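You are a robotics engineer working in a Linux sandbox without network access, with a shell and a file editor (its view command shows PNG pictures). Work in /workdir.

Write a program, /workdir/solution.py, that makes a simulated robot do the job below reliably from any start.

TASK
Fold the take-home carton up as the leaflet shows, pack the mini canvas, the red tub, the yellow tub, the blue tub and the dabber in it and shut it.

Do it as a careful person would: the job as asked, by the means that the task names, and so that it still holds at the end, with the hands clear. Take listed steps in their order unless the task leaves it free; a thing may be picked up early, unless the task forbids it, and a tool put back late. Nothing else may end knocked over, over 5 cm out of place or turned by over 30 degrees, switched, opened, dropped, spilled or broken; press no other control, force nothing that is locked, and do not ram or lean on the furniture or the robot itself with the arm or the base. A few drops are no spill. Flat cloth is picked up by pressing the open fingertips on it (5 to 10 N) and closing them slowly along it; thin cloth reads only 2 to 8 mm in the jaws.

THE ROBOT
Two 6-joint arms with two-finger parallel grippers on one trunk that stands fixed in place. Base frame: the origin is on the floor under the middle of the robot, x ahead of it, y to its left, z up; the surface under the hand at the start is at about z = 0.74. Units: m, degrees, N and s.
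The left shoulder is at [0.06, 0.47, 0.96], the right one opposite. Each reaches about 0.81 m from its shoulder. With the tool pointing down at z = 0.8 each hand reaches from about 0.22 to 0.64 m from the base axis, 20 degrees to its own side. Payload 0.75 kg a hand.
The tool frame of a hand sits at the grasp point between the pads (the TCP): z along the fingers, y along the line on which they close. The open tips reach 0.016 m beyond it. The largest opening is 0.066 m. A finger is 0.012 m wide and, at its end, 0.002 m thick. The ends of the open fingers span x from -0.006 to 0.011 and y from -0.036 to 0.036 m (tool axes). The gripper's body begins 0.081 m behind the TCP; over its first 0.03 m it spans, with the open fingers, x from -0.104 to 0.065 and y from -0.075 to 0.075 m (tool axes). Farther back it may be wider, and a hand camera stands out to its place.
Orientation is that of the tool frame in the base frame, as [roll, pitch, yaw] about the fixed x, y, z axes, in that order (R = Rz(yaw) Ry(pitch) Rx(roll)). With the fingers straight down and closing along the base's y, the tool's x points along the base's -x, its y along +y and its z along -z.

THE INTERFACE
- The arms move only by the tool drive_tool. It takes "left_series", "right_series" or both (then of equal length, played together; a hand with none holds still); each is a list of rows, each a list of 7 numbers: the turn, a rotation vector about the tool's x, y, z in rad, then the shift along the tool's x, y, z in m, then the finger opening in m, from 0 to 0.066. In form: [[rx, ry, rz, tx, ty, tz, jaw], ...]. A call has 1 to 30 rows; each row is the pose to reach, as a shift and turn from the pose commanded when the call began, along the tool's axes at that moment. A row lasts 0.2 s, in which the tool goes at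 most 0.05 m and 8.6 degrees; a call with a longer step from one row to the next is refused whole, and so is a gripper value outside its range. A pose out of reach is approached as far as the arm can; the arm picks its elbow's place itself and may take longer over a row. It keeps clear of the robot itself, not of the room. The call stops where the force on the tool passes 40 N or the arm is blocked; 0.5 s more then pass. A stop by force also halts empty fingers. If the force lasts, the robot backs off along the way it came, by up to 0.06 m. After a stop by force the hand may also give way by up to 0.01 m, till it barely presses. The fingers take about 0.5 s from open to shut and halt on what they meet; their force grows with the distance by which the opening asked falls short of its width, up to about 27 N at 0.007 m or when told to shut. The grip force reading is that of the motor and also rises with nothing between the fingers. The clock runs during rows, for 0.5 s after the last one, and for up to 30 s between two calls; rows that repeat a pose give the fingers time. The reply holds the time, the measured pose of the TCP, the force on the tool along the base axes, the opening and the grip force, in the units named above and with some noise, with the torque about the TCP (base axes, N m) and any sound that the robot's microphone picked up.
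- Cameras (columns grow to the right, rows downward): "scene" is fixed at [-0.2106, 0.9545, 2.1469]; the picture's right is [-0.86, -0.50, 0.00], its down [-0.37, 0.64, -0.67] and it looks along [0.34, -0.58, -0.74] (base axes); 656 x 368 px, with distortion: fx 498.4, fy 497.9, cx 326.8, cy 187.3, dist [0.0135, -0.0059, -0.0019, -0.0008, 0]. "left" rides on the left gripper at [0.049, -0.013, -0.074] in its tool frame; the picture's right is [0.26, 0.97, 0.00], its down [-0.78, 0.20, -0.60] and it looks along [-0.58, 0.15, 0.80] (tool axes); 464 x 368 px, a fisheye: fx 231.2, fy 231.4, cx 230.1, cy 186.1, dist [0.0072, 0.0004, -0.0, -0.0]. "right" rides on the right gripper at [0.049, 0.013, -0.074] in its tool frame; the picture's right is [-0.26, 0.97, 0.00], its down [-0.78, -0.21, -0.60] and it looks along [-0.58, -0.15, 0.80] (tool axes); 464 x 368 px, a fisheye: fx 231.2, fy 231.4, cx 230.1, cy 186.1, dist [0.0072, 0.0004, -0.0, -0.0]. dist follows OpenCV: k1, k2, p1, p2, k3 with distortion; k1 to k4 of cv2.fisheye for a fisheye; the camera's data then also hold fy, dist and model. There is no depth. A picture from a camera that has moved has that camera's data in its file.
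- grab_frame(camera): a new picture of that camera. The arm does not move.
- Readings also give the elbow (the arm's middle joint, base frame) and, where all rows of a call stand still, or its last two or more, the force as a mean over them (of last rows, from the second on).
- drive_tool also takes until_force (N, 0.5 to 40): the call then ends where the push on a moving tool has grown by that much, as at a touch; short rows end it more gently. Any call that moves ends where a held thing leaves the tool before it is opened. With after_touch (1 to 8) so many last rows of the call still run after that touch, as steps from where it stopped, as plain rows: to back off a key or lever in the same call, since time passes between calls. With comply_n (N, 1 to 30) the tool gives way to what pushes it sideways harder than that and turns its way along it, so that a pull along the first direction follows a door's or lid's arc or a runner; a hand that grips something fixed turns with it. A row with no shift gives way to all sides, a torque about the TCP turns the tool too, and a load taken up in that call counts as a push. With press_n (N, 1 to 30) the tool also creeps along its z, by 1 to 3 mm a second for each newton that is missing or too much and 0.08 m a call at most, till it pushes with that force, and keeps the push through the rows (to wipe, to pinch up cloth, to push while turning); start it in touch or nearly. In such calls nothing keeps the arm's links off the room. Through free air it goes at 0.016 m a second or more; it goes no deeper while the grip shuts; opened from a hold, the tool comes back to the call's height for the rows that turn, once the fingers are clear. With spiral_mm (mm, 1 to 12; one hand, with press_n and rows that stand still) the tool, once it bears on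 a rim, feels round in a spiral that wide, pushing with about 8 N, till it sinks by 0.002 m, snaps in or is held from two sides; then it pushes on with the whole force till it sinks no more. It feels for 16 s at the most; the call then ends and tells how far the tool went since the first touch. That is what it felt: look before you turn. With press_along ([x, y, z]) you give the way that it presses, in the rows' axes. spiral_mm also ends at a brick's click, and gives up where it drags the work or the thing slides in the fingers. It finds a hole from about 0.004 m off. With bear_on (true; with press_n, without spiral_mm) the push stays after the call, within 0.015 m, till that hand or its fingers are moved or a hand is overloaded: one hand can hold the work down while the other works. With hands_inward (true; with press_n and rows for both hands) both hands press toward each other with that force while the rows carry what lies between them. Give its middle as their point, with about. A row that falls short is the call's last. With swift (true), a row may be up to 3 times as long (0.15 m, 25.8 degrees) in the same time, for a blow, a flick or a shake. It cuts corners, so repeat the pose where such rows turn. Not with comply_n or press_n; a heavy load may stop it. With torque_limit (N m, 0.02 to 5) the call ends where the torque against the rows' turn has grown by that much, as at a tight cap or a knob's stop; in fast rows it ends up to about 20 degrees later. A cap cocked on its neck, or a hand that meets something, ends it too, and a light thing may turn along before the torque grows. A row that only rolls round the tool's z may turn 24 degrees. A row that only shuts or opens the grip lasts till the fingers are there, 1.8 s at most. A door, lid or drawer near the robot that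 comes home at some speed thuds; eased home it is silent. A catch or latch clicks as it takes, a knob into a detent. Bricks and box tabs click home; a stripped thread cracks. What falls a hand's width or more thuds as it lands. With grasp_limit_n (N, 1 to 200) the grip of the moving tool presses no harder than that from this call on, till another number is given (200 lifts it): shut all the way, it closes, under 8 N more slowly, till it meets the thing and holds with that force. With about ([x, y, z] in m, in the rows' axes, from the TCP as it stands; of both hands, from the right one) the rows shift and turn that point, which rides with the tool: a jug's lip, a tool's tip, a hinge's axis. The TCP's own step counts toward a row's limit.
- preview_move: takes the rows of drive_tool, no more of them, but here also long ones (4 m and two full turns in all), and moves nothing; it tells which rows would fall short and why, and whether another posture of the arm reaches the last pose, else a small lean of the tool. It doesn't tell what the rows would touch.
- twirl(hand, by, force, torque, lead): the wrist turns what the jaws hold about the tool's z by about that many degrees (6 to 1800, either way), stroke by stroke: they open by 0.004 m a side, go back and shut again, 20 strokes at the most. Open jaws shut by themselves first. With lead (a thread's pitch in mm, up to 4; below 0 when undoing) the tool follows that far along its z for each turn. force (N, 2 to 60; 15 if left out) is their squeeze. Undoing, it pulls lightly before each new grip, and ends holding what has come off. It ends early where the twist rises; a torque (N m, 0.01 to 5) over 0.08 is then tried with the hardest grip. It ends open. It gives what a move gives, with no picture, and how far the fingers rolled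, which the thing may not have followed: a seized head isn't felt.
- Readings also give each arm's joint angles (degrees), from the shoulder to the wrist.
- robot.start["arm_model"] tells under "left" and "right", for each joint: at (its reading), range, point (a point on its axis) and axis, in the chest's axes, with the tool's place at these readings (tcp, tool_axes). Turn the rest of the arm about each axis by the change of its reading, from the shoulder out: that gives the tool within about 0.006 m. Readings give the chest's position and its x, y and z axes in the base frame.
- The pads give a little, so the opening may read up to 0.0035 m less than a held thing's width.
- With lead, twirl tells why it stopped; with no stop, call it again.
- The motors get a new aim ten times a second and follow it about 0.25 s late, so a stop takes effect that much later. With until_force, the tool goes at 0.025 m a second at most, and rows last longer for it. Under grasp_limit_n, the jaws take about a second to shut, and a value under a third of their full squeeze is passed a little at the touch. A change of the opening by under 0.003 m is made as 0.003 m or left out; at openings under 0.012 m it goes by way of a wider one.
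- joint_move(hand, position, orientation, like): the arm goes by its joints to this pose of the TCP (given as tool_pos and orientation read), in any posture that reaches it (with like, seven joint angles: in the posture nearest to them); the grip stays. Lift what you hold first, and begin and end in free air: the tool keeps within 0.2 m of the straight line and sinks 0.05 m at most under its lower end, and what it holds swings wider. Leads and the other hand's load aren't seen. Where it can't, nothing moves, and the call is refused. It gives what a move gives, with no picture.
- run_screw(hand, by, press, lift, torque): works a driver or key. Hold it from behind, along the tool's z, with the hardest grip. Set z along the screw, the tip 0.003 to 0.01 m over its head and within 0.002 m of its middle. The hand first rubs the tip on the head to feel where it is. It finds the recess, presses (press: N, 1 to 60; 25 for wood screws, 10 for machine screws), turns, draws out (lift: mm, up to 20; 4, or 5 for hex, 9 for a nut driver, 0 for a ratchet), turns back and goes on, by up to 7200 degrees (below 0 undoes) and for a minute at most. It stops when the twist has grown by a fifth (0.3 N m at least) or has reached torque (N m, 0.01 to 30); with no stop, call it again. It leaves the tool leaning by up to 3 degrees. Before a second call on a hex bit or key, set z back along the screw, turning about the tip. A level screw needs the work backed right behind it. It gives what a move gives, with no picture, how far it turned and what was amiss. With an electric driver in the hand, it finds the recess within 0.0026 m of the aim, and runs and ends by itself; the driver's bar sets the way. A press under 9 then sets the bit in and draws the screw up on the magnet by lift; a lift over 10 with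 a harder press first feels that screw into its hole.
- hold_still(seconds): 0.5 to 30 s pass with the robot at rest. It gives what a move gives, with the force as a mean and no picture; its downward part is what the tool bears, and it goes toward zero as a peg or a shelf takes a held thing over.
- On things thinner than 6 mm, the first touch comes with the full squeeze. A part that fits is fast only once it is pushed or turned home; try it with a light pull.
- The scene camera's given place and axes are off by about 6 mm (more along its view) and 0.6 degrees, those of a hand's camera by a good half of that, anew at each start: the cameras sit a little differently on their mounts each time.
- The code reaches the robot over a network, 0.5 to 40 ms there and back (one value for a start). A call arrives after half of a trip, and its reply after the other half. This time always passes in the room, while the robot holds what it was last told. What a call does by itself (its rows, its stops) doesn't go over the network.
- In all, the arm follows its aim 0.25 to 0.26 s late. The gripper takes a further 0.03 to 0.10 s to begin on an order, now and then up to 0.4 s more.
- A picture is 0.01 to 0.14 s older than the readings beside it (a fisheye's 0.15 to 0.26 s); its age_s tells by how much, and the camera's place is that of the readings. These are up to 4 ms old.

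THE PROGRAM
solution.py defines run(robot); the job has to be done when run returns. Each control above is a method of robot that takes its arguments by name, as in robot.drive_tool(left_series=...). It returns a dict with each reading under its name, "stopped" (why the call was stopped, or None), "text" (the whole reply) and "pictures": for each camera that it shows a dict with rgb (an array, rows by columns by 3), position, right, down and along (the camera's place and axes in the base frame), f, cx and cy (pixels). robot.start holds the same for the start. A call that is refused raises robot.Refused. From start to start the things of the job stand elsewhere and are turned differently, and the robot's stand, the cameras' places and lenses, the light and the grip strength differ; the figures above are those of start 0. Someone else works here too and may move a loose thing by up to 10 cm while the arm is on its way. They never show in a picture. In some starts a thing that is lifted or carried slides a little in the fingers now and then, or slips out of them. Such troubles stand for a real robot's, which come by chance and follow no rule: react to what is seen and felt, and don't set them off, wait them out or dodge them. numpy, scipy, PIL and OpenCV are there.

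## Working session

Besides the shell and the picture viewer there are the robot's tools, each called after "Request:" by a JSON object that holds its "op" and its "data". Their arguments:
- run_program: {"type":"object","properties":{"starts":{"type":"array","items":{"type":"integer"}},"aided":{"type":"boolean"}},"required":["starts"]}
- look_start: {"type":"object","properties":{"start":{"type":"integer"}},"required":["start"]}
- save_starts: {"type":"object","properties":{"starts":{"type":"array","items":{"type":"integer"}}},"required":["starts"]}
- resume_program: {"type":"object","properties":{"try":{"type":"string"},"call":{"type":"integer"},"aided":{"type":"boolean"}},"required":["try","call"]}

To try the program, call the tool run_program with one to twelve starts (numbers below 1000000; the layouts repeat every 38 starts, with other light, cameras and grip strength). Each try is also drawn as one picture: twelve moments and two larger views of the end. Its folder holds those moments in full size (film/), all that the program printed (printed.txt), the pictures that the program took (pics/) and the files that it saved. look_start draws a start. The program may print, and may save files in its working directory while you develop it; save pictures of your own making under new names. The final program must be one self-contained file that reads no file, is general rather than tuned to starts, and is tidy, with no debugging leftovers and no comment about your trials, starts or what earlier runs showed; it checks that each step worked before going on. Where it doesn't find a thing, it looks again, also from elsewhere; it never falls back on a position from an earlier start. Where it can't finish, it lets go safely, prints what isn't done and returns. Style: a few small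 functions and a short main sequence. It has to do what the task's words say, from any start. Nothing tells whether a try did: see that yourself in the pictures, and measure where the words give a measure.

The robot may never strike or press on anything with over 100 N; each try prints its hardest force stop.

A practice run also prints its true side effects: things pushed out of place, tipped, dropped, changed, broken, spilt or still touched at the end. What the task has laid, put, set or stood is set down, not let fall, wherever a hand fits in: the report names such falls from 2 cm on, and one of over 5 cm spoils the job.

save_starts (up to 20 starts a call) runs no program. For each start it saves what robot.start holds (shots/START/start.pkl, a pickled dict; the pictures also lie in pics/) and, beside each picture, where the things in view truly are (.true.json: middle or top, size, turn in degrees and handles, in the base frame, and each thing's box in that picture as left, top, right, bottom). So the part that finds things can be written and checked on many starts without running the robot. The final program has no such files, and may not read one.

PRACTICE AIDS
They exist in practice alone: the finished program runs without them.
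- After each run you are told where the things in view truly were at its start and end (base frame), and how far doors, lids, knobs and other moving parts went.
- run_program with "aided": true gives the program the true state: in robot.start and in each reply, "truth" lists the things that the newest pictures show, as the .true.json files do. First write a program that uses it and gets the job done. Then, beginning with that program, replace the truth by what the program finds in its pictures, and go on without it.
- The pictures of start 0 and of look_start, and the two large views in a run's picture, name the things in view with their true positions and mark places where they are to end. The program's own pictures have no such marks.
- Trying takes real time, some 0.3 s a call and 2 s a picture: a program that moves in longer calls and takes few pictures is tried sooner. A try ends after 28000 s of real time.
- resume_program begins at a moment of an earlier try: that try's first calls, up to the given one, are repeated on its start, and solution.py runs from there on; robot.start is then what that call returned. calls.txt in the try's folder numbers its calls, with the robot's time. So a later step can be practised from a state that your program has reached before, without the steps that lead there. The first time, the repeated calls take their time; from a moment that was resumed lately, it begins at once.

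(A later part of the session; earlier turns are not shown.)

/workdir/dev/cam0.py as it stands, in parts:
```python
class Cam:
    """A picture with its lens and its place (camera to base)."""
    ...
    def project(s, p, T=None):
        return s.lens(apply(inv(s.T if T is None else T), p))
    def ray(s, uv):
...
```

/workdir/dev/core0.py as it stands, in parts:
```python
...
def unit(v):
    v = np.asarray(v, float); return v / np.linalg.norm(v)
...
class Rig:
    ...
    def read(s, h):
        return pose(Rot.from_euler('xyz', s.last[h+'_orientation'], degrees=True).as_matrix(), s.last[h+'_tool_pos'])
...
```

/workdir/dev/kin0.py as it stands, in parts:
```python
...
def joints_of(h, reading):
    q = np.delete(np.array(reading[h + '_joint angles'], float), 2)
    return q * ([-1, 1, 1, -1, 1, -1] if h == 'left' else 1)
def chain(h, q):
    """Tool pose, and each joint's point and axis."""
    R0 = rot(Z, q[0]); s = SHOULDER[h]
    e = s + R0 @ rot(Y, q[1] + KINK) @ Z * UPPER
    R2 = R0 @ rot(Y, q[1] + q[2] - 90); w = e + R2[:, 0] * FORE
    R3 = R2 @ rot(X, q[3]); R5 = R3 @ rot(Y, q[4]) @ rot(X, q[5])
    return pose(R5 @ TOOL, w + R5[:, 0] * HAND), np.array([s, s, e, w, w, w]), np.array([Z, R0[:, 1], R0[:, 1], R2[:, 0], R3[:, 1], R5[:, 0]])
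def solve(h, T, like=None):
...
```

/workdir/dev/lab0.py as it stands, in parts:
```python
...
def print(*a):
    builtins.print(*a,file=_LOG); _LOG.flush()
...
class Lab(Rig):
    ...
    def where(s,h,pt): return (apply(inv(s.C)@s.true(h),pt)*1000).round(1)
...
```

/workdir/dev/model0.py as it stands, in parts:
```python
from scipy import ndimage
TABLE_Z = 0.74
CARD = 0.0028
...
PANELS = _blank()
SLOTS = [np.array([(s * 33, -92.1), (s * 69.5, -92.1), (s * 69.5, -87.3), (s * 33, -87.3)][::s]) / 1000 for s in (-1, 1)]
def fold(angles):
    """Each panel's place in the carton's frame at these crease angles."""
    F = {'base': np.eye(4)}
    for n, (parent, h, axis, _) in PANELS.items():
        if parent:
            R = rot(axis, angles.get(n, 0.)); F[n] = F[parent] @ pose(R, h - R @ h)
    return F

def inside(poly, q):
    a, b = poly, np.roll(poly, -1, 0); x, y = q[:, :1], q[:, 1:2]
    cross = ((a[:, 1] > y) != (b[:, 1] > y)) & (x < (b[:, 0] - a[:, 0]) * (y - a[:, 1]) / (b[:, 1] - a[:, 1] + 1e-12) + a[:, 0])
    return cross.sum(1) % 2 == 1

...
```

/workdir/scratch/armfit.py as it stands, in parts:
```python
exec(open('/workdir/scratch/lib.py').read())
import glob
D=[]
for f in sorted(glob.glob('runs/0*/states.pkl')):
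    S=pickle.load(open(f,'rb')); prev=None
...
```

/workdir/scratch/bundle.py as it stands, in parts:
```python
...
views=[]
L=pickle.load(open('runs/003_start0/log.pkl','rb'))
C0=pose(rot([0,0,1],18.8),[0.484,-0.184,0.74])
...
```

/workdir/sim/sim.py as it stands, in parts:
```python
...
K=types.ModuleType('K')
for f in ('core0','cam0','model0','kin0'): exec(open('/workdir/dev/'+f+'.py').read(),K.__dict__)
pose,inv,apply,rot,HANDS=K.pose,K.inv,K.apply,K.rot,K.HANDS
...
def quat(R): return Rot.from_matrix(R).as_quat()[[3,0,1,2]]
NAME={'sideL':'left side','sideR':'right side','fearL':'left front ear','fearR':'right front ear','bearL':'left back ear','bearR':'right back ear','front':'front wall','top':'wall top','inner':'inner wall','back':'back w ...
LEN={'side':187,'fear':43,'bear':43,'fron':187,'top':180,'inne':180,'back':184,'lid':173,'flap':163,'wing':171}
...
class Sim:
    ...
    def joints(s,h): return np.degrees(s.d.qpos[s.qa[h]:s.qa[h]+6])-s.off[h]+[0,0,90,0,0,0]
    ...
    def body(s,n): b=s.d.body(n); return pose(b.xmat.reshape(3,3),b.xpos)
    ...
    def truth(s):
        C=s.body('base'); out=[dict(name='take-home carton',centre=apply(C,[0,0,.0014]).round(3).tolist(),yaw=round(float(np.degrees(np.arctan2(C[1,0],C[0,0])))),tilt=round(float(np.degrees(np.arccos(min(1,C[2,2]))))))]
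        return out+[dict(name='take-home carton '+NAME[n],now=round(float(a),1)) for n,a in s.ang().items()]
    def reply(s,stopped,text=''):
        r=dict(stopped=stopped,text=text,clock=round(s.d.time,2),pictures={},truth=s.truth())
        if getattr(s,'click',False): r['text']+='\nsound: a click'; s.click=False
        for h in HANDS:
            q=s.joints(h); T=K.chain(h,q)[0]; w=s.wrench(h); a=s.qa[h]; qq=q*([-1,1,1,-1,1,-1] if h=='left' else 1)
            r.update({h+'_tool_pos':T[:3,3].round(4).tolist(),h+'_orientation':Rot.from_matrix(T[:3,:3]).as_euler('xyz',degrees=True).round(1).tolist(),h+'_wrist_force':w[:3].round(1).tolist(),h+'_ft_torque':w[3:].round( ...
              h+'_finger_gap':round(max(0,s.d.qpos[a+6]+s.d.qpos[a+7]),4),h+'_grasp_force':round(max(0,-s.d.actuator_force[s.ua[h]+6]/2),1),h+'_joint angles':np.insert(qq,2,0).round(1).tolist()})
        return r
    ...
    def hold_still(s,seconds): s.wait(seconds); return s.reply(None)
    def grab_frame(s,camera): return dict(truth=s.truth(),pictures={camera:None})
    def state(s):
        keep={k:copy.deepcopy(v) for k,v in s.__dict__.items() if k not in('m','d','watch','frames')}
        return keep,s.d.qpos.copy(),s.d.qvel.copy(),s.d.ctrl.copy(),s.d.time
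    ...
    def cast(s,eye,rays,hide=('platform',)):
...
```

View /workdir/scratch/a.png

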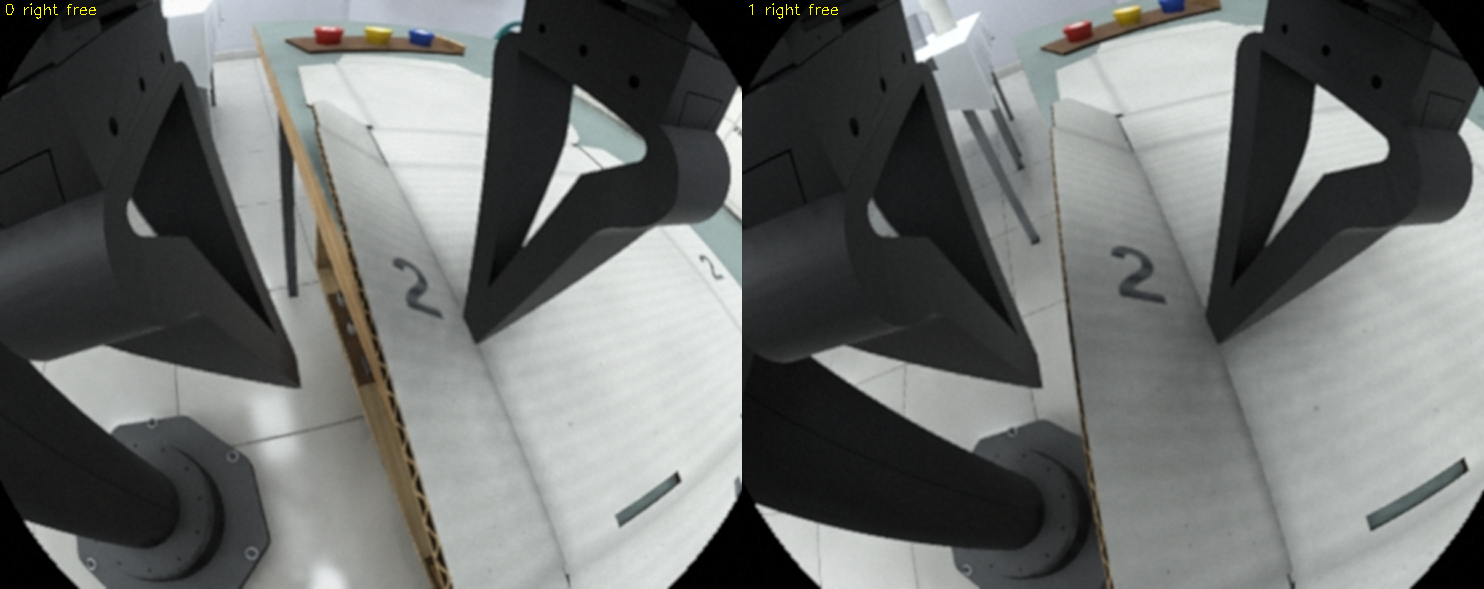

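```bash
cd /workdir; cat > dev/track0.py <<'E'
NAMES = list(PANELS)
HINGES = NAMES[1:]
def _lineage(n): return [] if n == 'base' else _lineage(PANELS[n][0]) + [n]
MOVED_BY = np.array([[j in _lineage(n) for j in HINGES] for n in NAMES])
def _edges(step=0.005):
    """Points along the panels' borders: panel, place, outward normal, and the panel creased on there (or -1)."""
    out = []
    for i, n in enumerate(NAMES):
        for o in [PANELS[n][3]] + ([s[::-1] for s in SLOTS] if n == 'base' else []):
            for a, b in zip(o, np.roll(o, -1, 0)):
                L = np.linalg.norm(b - a); m = np.array([(b - a)[1], -(b - a)[0]]) / L; k = round(L / step)
                for t in (np.arange(k) + .5) / max(k, 1):
                    p = a + (b - a) * t
                    near = [j for j, c in enumerate(NAMES) if j != i and inside(PANELS[c][3], (p + 0.0005 * m)[None])[0]]
                    if not near or near[0] > i:
                        out += [(i, (*p, z), (*m, 0), near[0] if near else -1) for z in (0, CARD)]
    return [np.array(c) for c in zip(*out)]
E_PANEL, E_POINT, E_OUT, E_CREASE = _edges()
def _hull(o):
    v = o[ConvexHull(o).vertices]; d = np.roll(v, -1, 0) - v; m = np.c_[d[:, 1], -d[:, 0]] / np.linalg.norm(d, axis=1)[:, None]
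    return m, (m * v).sum(1)
HULLS = [_hull(PANELS[n][3]) for n in NAMES]

def panel_hits(F, eye, points):
    """For each panel, where the line of sight to each point meets it (1 is at the point), or inf."""
    out = np.full((len(NAMES), len(points)), np.inf)
    for i, (m, c) in enumerate(HULLS):
        I = inv(F[i]); e = apply(I, eye); d = apply(I, points) - e
        for z in (0.0003, CARD - 0.0003):
            t = (z - e[2]) / np.where(abs(d[:, 2]) < 1e-9, 1e-9, d[:, 2])
            ok = (((e[:2] + d[:, :2] * t[:, None]) @ m.T - c).max(1) < -0.0003) & (t > 0)
            out[i] = np.minimum(out[i], np.where(ok, t, np.inf))
    return out

def turned(T, w, d):
    return pose(Rot.from_rotvec(w).as_matrix() @ T[:3, :3], T[:3, 3] + d)

class Belief:
    """A Kalman filter over the carton's pose, its crease angles and the errors of both arms."""
    CARTON, ANGLES, ARM = slice(0, 6), slice(6, 20), {'left': slice(20, 29), 'right': slice(29, 38)}
    def __init__(s, C):
        s.C0 = C; s.x = np.zeros(38)
        arm = [*np.radians([.5, .6, .8, 2, 2, 2]), .002, .002, .002]
        s.P = np.diag(np.array([.002, .002, .05, .015, .015, .0002] + [.003] * 14 + arm * 2) ** 2)
    def carton(s, x=None):
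        x = s.x if x is None else x; return turned(s.C0, x[:3], x[3:6])
    def angles(s): return dict(zip(HINGES, np.degrees(s.x[s.ANGLES])))
    def frames(s, x=None):
        x = s.x if x is None else x; F = fold(dict(zip(HINGES, np.degrees(x[s.ANGLES])))); C = s.carton(x)
        return np.array([C @ F[n] for n in NAMES])
    def reset(s, i, value, sd):
        s.x[i] = value; s.P[i, :] = s.P[:, i] = 0; s.P[i, i] = sd ** 2
    def expect(s, name, deg, sd): s.reset(6 + HINGES.index(name), np.radians(deg), np.radians(sd))
    def loosen(s, part, sd): s.P[part, part] += np.diag(np.square(sd))
    def shaken(s, shift, turn, tilt=0.):
        """The carton may have slid, turned and tipped by about this much (m, degrees)."""
        s.C0 = s.carton(); s.x[:6] = 0
        s.loosen(s.CARTON, [*np.radians([tilt, tilt, turn]), shift, shift, np.radians(tilt) * .08])
    def level(s):
        C = s.carton(); s.C0 = pose(rot(Z, np.degrees(np.arctan2(C[1, 0], C[0, 0]))), [*C[:2, 3], TABLE_Z]); s.x[:6] = 0
        for i, sd in ((0, .002), (1, .002), (5, .0002)): s.reset(i, 0, sd)
    @staticmethod
    def arm_jacobian(h, q):
        T, P, A = chain(h, q)
        return np.block([[A.T, np.zeros((3, 3))], [np.cross(A, T[:3, 3] - P).T, np.eye(3)]])
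    def true_tool(s, h, T, q, x=None, sign=1):
        e = sign * s.arm_jacobian(h, q) @ (s.x if x is None else x)[s.ARM[h]]; return turned(T, e[:3], e[3:])

    def sight(s, cam, h, T, q, mount, x):
        """The edges in view: pixel, normal, kind, and the normal shift's derivative by the state."""
        F = s.frames(x); tool = s.true_tool(h, T, q, x); eye = tool @ mount
        R = F[E_PANEL, :3, :3]; top = E_POINT[:, 2] > 0; crease = E_CREASE >= 0
        bend = np.where(crease, x[5 + E_CREASE], 0)
        local = E_POINT - E_OUT * (top * np.tan(np.clip(bend, 0, 2.1) / 2) * CARD / 2)[:, None]
        p = np.einsum('nij,nj->ni', R, local) + F[E_PANEL, :3, 3]; m = np.einsum('nij,nj->ni', R, E_OUT)
        up = R[:, :, 2] * np.where(top, 1, -1)[:, None]; v = eye[:3, 3] - p; far = np.linalg.norm(v, axis=1)
        face, cut = (up * v).sum(1) / far > 0.05, (m * v).sum(1) / far > 0.05
        uv = cam.project(p, eye); H, W = cam.rgb.shape[:2]
        k = np.flatnonzero((face | cut & ~crease) & (uv > 3).all(1) & (uv < [W - 4, H - 4]).all(1) & (p[:, 2] > TABLE_Z - .02))
        hits = panel_hits(F, eye[:3, 3], p[k]); col = np.arange(len(k))
        hits[E_PANEL[k], col] = np.inf; hits[np.where(crease[k], E_CREASE[k], E_PANEL[k]), col] = np.inf
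        first = hits.min(0); keep = first > 1 - 0.0005 / far[k]; k = k[keep]; backed = np.isfinite(first[keep])
        p, uv, face, cut, crease = p[k], uv[k], face[k], cut[k], crease[k]
        D = np.stack([(cam.project(p + 1e-4 * e, eye) - uv) / 1e-4 for e in np.eye(3)], -1)
        t = np.einsum('nij,nj->ni', D, np.cross(up[k], m[k])); size = np.linalg.norm(t, axis=1); t /= size[:, None]
        n = np.c_[t[:, 1], -t[:, 0]]; g = np.einsum('ni,nij->nj', n, D)
        flip = np.sign((g * np.where(face[:, None], m[k], up[k])).sum(1))[:, None]; n, g = n * flip, g * flip
        kind = np.where(crease, np.where(abs(bend[k]) < .45, 3, 2), np.where(face, np.where(cut | ~backed, 0, 2), 1))
        band = np.where(cut, abs((g * up[k]).sum(1)) * CARD, 0)
        J = np.zeros((len(k), 38)); J[:, :3] = np.cross(p - F[0, :3, 3], g); J[:, 3:6] = g
        for j, name in enumerate(HINGES):
            J[:, 6 + j] = MOVED_BY[E_PANEL[k], j] * (np.cross(p - apply(F[j + 1], PANELS[name][1]), g) @ (F[j + 1, :3, :3] @ PANELS[name][2]))
        J[:, s.ARM[h]] = -np.c_[np.cross(p - tool[:3, 3], g), g] @ s.arm_jacobian(h, q)
        weight = np.clip(size * 0.005 / 4, 0, 1) * np.where((kind == 1) & (band < 2.5), 0, 1) * np.array([1, .5, .5, .25])[kind]
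        k2 = weight > 0
        return uv[k2], n[k2], kind[k2], J[k2], weight[k2], E_PANEL[k][k2]

    @staticmethod
    def profiles(grey, blind, uv, n, kind, reach):
        """How strongly the picture shows each edge at each shift along its normal."""
        d = np.arange(-reach - 2, reach + 2.1, 0.5 if reach < 8 else 1.); step = round(1 / (d[1] - d[0]))
        def sample(img, side, border):
            w = (uv[:, None] + n[:, None] * d[None, :, None] + side * n[:, None, ::-1] * [1, -1]).astype(np.float32)
            return cv2.remap(img, w[..., 0], w[..., 1], cv2.INTER_LINEAR, borderValue=border)
        g = sum(sample(grey, a, 0) for a in (-2, 0, 2)) / 3; a = 2 * step; mid = g[:, a:-a]
        fall = g[:, step:-3 * step] - g[:, 3 * step:-step]
        e = np.choose(kind[:, None], [fall, -fall, 1.5 * abs(fall), 3 * (np.minimum(g[:, :-2 * a], g[:, 2 * a:]) - mid)])
        hidden = sample(blind, 0, 1)[:, a:-a] > 0
        return d[a:-a], np.where(hidden, 0, np.clip(e, 0, None)), hidden[:, hidden.shape[1] // 2]

    def update(s, pic, h, T, q, mount):
        """Fits the model to a hand camera's picture. Returns the share of edges found, for each panel and in all."""
        cam = Cam(pic); view = (cam, h, T, q, mount)
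        light = np.percentile(cam.rgb[..., 0], 90)
        blind = cv2.dilate(cv2.morphologyEx((cam.rgb.max(2) < 0.36 * light).astype(np.uint8), cv2.MORPH_OPEN, np.ones((6, 6))), np.ones((7, 7))).astype(np.float32)
        log = np.log(cam.rgb[..., 0].astype(np.float32) + 0.25 * light)
        x = s.x.copy(); info = np.linalg.inv(s.P); P = s.P
        for round_, keep in enumerate((1, .6, .35, .2, .12, .07, .04, 0, 0)):
            uv, n, kind, J, weight, panel = s.sight(*view, x)
            if len(uv) < 15: return {}, 0.
            sd = np.clip(keep * np.sqrt(((J @ s.P) * J).sum(1)), 0, 20) + 0.8
            reach = int(min(40, 2.5 * np.percentile(sd, 90)))
            d, e, hidden = s.profiles(cv2.GaussianBlur(log, (0, 0), 0.6 + reach / 25), blind, uv, n, kind, reach)
            peak = (e >= np.roll(e, 1, 1)) & (e > np.roll(e, -1, 1)); peak[:, [0, -1]] = False
            like = peak * np.clip((e - 0.012) / 0.08, 0, 1) * (1 + e)
            lo, hi = np.roll(e, 1, 1), np.roll(e, -1, 1)
            at = d + (d[1] - d[0]) * np.clip((hi - lo) / (2 * (2 * e - lo - hi) + 1e-6), -.5, .5)
            dx = np.zeros(38)
            for _ in range(4):
                w = like * np.exp(-0.5 * ((at - (J @ dx)[:, None]) / sd[:, None]) ** 2)
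                total = w.sum(1); r = (w * at).sum(1) / (total + 1e-9)
                w = weight * ~hidden * total / (total + 0.15) / (2 * sd) ** 2
                A = J.T @ (J * w[:, None]) + info
                dx = np.linalg.solve(A, J.T @ (w * r) - info @ (x - s.x))
            x += dx
        found = (total > 0.2) * weight * ~hidden; seen = weight * ~hidden * (kind < 2)
        share = {n: ((found * (kind < 2))[panel == i].sum(), seen[panel == i].sum()) for i, n in enumerate(NAMES)}
        s.debug = (uv, n, kind, hidden, total, r)
        s.fit = x, np.linalg.inv(A)
        return share, (found * (kind < 2)).sum() / (seen.sum() + 5)
    def accept(s): s.x, s.P = s.fit[0], (s.fit[1] + s.fit[1].T) / 2
E
sed -i 's/^from scipy import ndimage/from scipy import ndimage\nfrom scipy.spatial import ConvexHull/' dev/model0.py
python3 - <<'E'
s=open('/workdir/sim/sim.py').read()
s=s.replace('''    def grab_frame(s,camera): return dict(truth=s.truth(),pictures={camera:None})
''','''    def picture(s,h):
        if not hasattr(Sim,'PIC'):
            Sim.PIC=pickle.load(open('/workdir/shots/3/start.pkl','rb'))['pictures']; x,y=np.meshgrid(np.arange(464),np.arange(368))
            Sim.RAY={k:K.Cam(Sim.PIC[k]).ray(np.c_[x.ravel(),y.ravel()]) for k in HANDS}
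        sg=1 if h=='left' else -1
        M=pose(Rot.from_matrix(np.array([[.26*sg,.97,0],[-.78,.205*sg,-.6],[-.58,.15*sg,.8]]).T).as_matrix(),[.049,-.013*sg,-.074])
        E=s.body(h)@M; rays=Sim.RAY[h]@E[:3,:3].T; gid,dist,nrm=s.cast(E[:3,3],rays,(h+':fisheye',h+':rail','platform'))
        im=s.m.geom_rgba[gid,:3].copy(); im[gid<0]=.6
        for i in np.unique(gid[gid>=0]):
            n=s.m.geom(i).name; j=np.flatnonzero(gid==i)
            if ':' in n: im[j]=.17
            if n in K.PANELS:
                F=s.body(n); p=apply(inv(F),E[:3,3]+rays[j]*dist[j,None]); im[j[abs(nrm[j]@F[:3,2])<.5]]=[.4,.3,.2]
                if n=='base':
                    for o in K.SLOTS: im[j[K.inside(o,p[:,:2])]]=[.3,.38,.35]
                else:
                    _,hp,ax,_=K.PANELS[n]; im[j[abs((p-hp)@np.cross(ax,[0,0,1]))<.001]]*=.88
        im=(im*(.6+.38*abs(nrm@K.unit([.3,.2,.9])))[:,None]).reshape(368,464,3)*255
        im=(cv2.GaussianBlur(im,(0,0),.8)+s.rng.normal(size=im.shape)*2).clip(0,255).astype(np.uint8)
        E=K.chain(h,s.joints(h))[0]@M
        return dict(Sim.PIC[h],rgb=im,position=E[:3,3],right=E[:3,0],down=E[:3,1],along=E[:3,2])
    def grab_frame(s,camera): return dict(s.reply(None),pictures={camera:s.picture(camera)})
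''')
open('/workdir/sim/sim.py','w').write(s)
E
cat > scratch/lib.py <<'E'
import sys,os
_d='/workdir/dev/'
for f in ('core0','cam0','model0','kin0','track0'): exec(open(_d+f+'.py').read())
np.set_printoptions(suppress=True,linewidth=200,precision=4)
NICE={'left side':'sideL','right side':'sideR','left front ear':'fearL','right front ear':'fearR','left back ear':'bearL','right back ear':'bearR','front wall':'front','wall top':'top','inner wall':'inner','back wall':'back','lid':'lid','lid flap':'flap','left lid wing':'wingL','right lid wing':'wingR'}
def overlay(pic,dbg,sc=1.5,tag=''):
    uv,n,kind,hid,tot,r=dbg; im=cv2.resize(pic['rgb'][:,:,::-1],None,fx=sc,fy=sc,interpolation=cv2.INTER_CUBIC)
    for p,k,h,t in zip(uv,kind,hid,tot):
        if not h: cv2.circle(im,tuple(np.round(((p+.5)*sc-.5)*8).astype(int).tolist()),9,[(0,200,0),(255,160,0),(0,200,255),(255,0,255)][k] if t>.2 else (0,0,255),-1,cv2.LINE_AA,3)
    im=cv2.rotate(im,cv2.ROTATE_180); cv2.putText(im,tag,(4,14),0,0.5,(0,255,255),1); return im
def sheet(ims,cols,fn='/workdir/scratch/a.png'):
    ims=list(ims)
    while len(ims)%cols: ims.append(ims[0]*0)
    cv2.imwrite(fn,np.vstack([np.hstack(ims[i:i+cols]) for i in range(0,len(ims),cols)]))
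E
cat > scratch/t.py <<'E'
exec(open('/workdir/scratch/lib.py').read())
import glob,time
ims=[]
M=pickle.loads(pickle.load(open(glob.glob('runs/018*')[0]+'/states.pkl','rb'))[28])['M']
for r in ('016','017','018'):
  for e in pickle.load(open(glob.glob(f'runs/{r}*')[0]+'/log.pkl','rb')):
    L=e['read']; h='right'; tr={t['name'].replace('take-home ','').replace('carton ',''):t for t in e['truth']}
    if 'carton' not in tr: continue
    t=tr['carton']; B=Belief(pose(rot(Z,t['yaw']+2),[t['centre'][0]+.004,t['centre'][1]-.004,TABLE_Z]))
    B.P[3,3]=B.P[4,4]=.005**2; B.shaken(0,0,1)
    a=tr['left side']['now']; B.expect('sideL',a+8,8)
    T=pose(Rot.from_euler('xyz',L[h+'_orientation'],degrees=True).as_matrix(),L[h+'_tool_pos'])
    t0=time.time(); sh,f=B.update(e['pic'],h,T,joints_of(h,L),M[h]); B.accept()
    C=B.carton(); rel=apply(inv(C)@B.true_tool(h,T,joints_of(h,L)),[0,0,.016])
    print(r,e['tag'],round(f,2),round(time.time()-t0,2),'side',a,round(B.angles()['sideL'],1),'tip',(rel*1000).round(1),'raw',(apply(inv(pose(rot(Z,t['yaw']),[*t['centre'][:2],TABLE_Z]))@T,[0,0,.016])*1000).round(1),np.degrees(B.x[29:35]).round(1))
    ims.append(overlay(e['pic'],B.debug,1.1,r+e['tag']))
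sheet(ims[::2],3)
E
python3 scratch/t.py
```

```text
016 hover 0.83 0.16 side -0.0 8.0 tip [20.  13.4 47.7] raw [20.7 18.8 40.2] [-0.4 -0.5 -0.3 -0.   1.4 -1.2]
016 edge 0.9 0.17 side 0.0 1.0 tip [-123.3  -24.    44.1] raw [-134.5  -19.3   42.7] [-0.5  0.3  0.6  1.   1.8 -2.4]
016 under 0.34 0.11 side 0.0 7.4 tip [-112.6    3.6  -23. ] raw [-98.2   2.5  -8.9] [ 0.1  0.5  0.5  0.2 -2.4  0.4]
016 pinched 0.86 0.15 side 25.5 30.3 tip [-121.4    8.5   19.2] raw [-122.7    4.6   20. ] [-0.2  0.2  0.5  0.1  1.1 -2.8]
016 free 0.83 0.16 side 23.5 22.1 tip [-126.6   -5.    16.1] raw [-129.1   -2.5   13.8] [-0.3 -0.   0.4 -0.2  1.  -1.9]
017 start 0.91 0.18 side 23.5 24.5 tip [-112.4   -6.4   24.2] raw [-115.3   -3.4   23.9] [-0.2  0.1  0.1 -1.1 -0.4 -0.9]
017 free 0.91 0.19 side 17.0 17.5 tip [-135.6  -11.4    9.2] raw [-137.7   -7.8    9.2] [-0.2  0.2  0.2 -0.1  0.4 -1.7]
017 free 0.89 0.17 side 18.2 16.9 tip [-174.    -8.2   12.1] raw [-173.2   -8.1   11.3] [-0.1  0.1 -0.   0.1  0.2 -1.6]
017 free 0.6 0.15 side 18.0 17.6 tip [-181.8    0.4   18.8] raw [-178.1   -7.2   10.4] [ 0.2 -0.4 -0.4 -1.3  1.9 -1.1]
017 free 0.8 0.13 side 17.6 17.8 tip [-187.3    4.    18.3] raw [-185.7   -2.4   11.9] [ 0.2 -0.3 -0.4 -1.   0.9 -1.4]
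018 free 0.87 0.16 side 32.5 32.2 tip [-126.6  -16.9   14.8] raw [-126.5  -16.3   13.7] [-0.1  0.1 -0.  -0.   0.3 -1.4]
018 free 0.61 0.16 side 39.5 41.0 tip [-116.6  -20.1   21. ] raw [-117.9  -20.6   13.9] [-0.2  0.  -0.4  0.5  2.2 -1.9]
```

View /workdir/scratch/a.png

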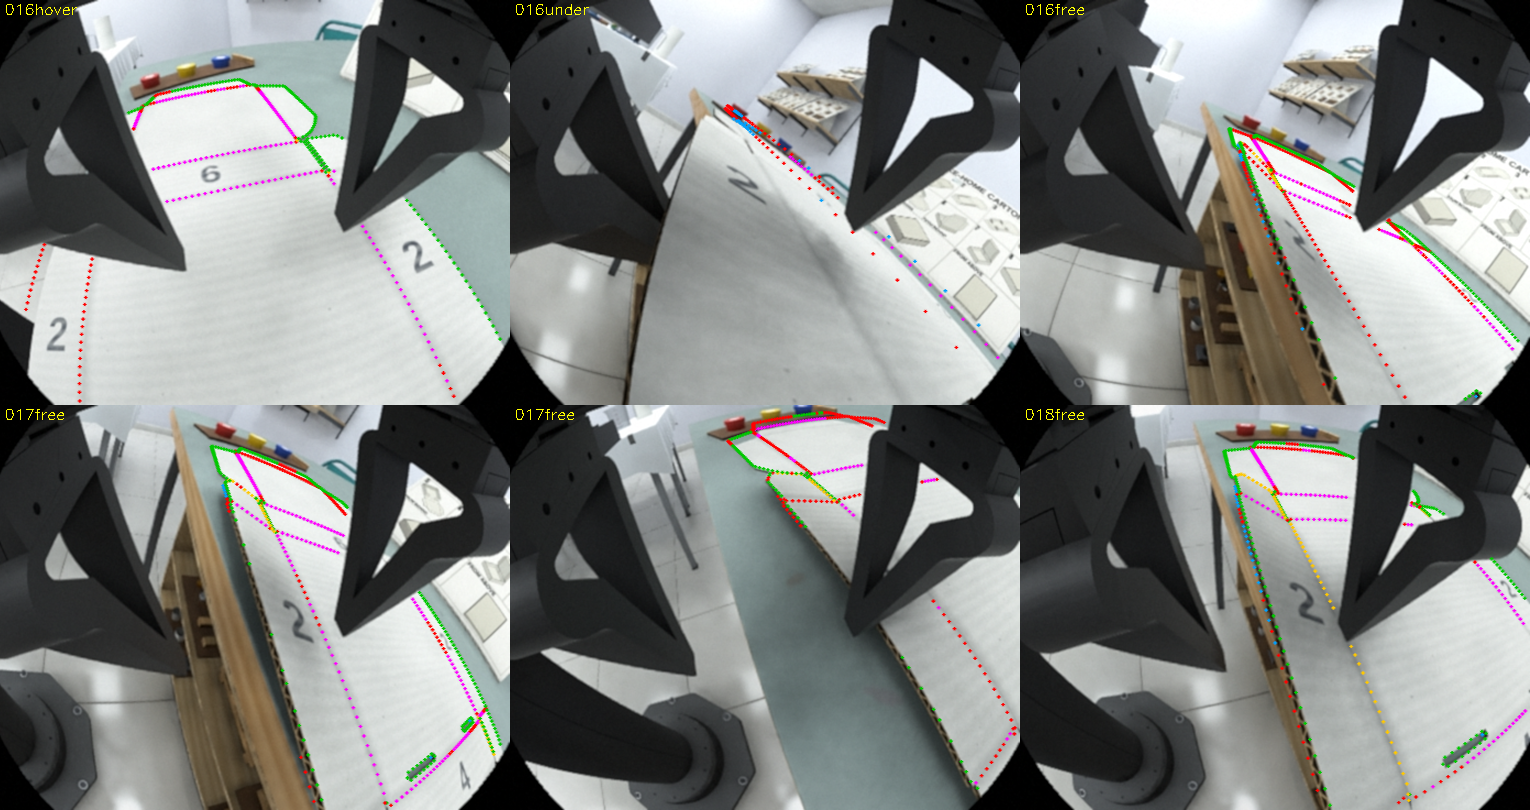

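```bash
cd /workdir; cat > scratch/armfit2.py <<'E'
exec(open('/workdir/scratch/lib.py').read())
import glob
D=[]
for f in sorted(glob.glob('runs/0*/states.pkl')):
    S=pickle.load(open(f,'rb')); prev=None
    for n in sorted(S):
        s=pickle.loads(S[n]); r=s['last']
        if prev is not None and r['clock']==prev['clock']: continue
        for h in HANDS:
            if prev is None or prev[h+'_tool_pos']==r[h+'_tool_pos']: continue
            q=joints_of(h,r); T,P,A=chain(h,q)
            Tr=pose(Rot.from_euler('xyz',r[h+'_orientation'],degrees=True).as_matrix(),r[h+'_tool_pos'])
            J=np.vstack([np.cross(A,T[:3,3]-P).T,A.T])
            e=np.r_[s['cmd'][h][:3,3]-Tr[:3,3],Rot.from_matrix(s['cmd'][h][:3,:3]@Tr[:3,:3].T).as_rotvec()]
            if np.linalg.norm(e)<1e-6 or abs(q[4])<20: continue
            dq=np.linalg.solve(J,e); tau=-J.T@np.r_[r[h+'_wrist_force'],r[h+'_ft_torque']]
            D.append(np.r_[np.degrees(dq),tau,q,q-joints_of(h,prev),Tr[2,3]-.74,np.linalg.norm((T-Tr)[:3,3]),h=='left'])
        prev=r
D=np.array(D); print(D.shape,'model err',np.percentile(D[:,25],[50,90,100])); F=D[D[:,24]>.028]; print(len(F))
for j in range(6):
    for nm,m in(('+big',F[:,18+j]>10),('+',(F[:,18+j]>1)&(F[:,18+j]<=10)),('-',(F[:,18+j]<-1)&(F[:,18+j]>=-10)),('-big',F[:,18+j]<-10)):
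        if m.sum()>2: print(j,nm,m.sum(),'cmd-read',np.percentile(F[m,j],[20,50,80]).round(2),'tau',np.percentile(F[m,6+j],[20,50,80]).round(2))
E
python3 scratch/armfit2.py
```

```text
(399, 27) model err [0.0006 0.0009 0.0016]
263
0 +big 7 cmd-read [-0.    0.24  0.39] tau [-0.78 -0.11  0.09]
0 + 21 cmd-read [-0.09  0.14  0.26] tau [-0.01  0.49  0.87]
0 - 32 cmd-read [-0.81 -0.2   0.14] tau [-0.57 -0.22  0.22]
0 -big 5 cmd-read [-0.23 -0.13  0.84] tau [-0.29 -0.11  1.15]
1 +big 10 cmd-read [0.23 0.4  0.49] tau [-0.78  0.71  1.43]
1 + 50 cmd-read [0.36 0.69 1.21] tau [0.84 1.51 3.4 ]
1 - 35 cmd-read [-1.52 -1.08 -0.45] tau [-3.27 -2.46 -0.79]
1 -big 3 cmd-read [-1.45 -1.11  0.41] tau [-1.2  -0.61  4.85]
2 +big 13 cmd-read [0.49 0.71 0.86] tau [1.05 1.15 1.76]
2 + 14 cmd-read [-0.51  0.27  0.67] tau [0.53 1.13 2.08]
2 - 31 cmd-read [-0.77 -0.03  0.4 ] tau [-3.04 -1.88 -0.97]
2 -big 9 cmd-read [-1.03 -0.3  -0.09] tau [-3.23 -2.49 -0.16]
3 +big 9 cmd-read [-0.44  0.46  0.84] tau [-0.51 -0.22  0.13]
3 + 33 cmd-read [-0.94 -0.23  0.39] tau [-0.66 -0.23  0.13]
3 - 34 cmd-read [-1.49 -0.27  0.32] tau [-0.32  0.02  0.51]
3 -big 20 cmd-read [-1.42 -0.98 -0.42] tau [0.03 0.26 0.34]
4 +big 5 cmd-read [-0.35  0.1   0.53] tau [-2.56 -1.55 -1.41]
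4 + 32 cmd-read [-0.78 -0.31  0.15] tau [-2.13 -1.08  1.46]
4 - 33 cmd-read [-0.74 -0.24  0.13] tau [-0.48 -0.05  0.44]
4 -big 18 cmd-read [-0.81 -0.61 -0.25] tau [-2.13  0.18  0.35]
5 +big 14 cmd-read [0.7  1.19 1.64] tau [0.04 0.05 0.07]
5 + 33 cmd-read [0.02 0.66 1.8 ] tau [0.03 0.06 0.12]
5 - 22 cmd-read [-0.43 -0.09  0.92] tau [-0.12 -0.08 -0.06]
5 -big 25 cmd-read [-0.57 -0.28  0.14] tau [-0.13 -0.08 -0.04]
```

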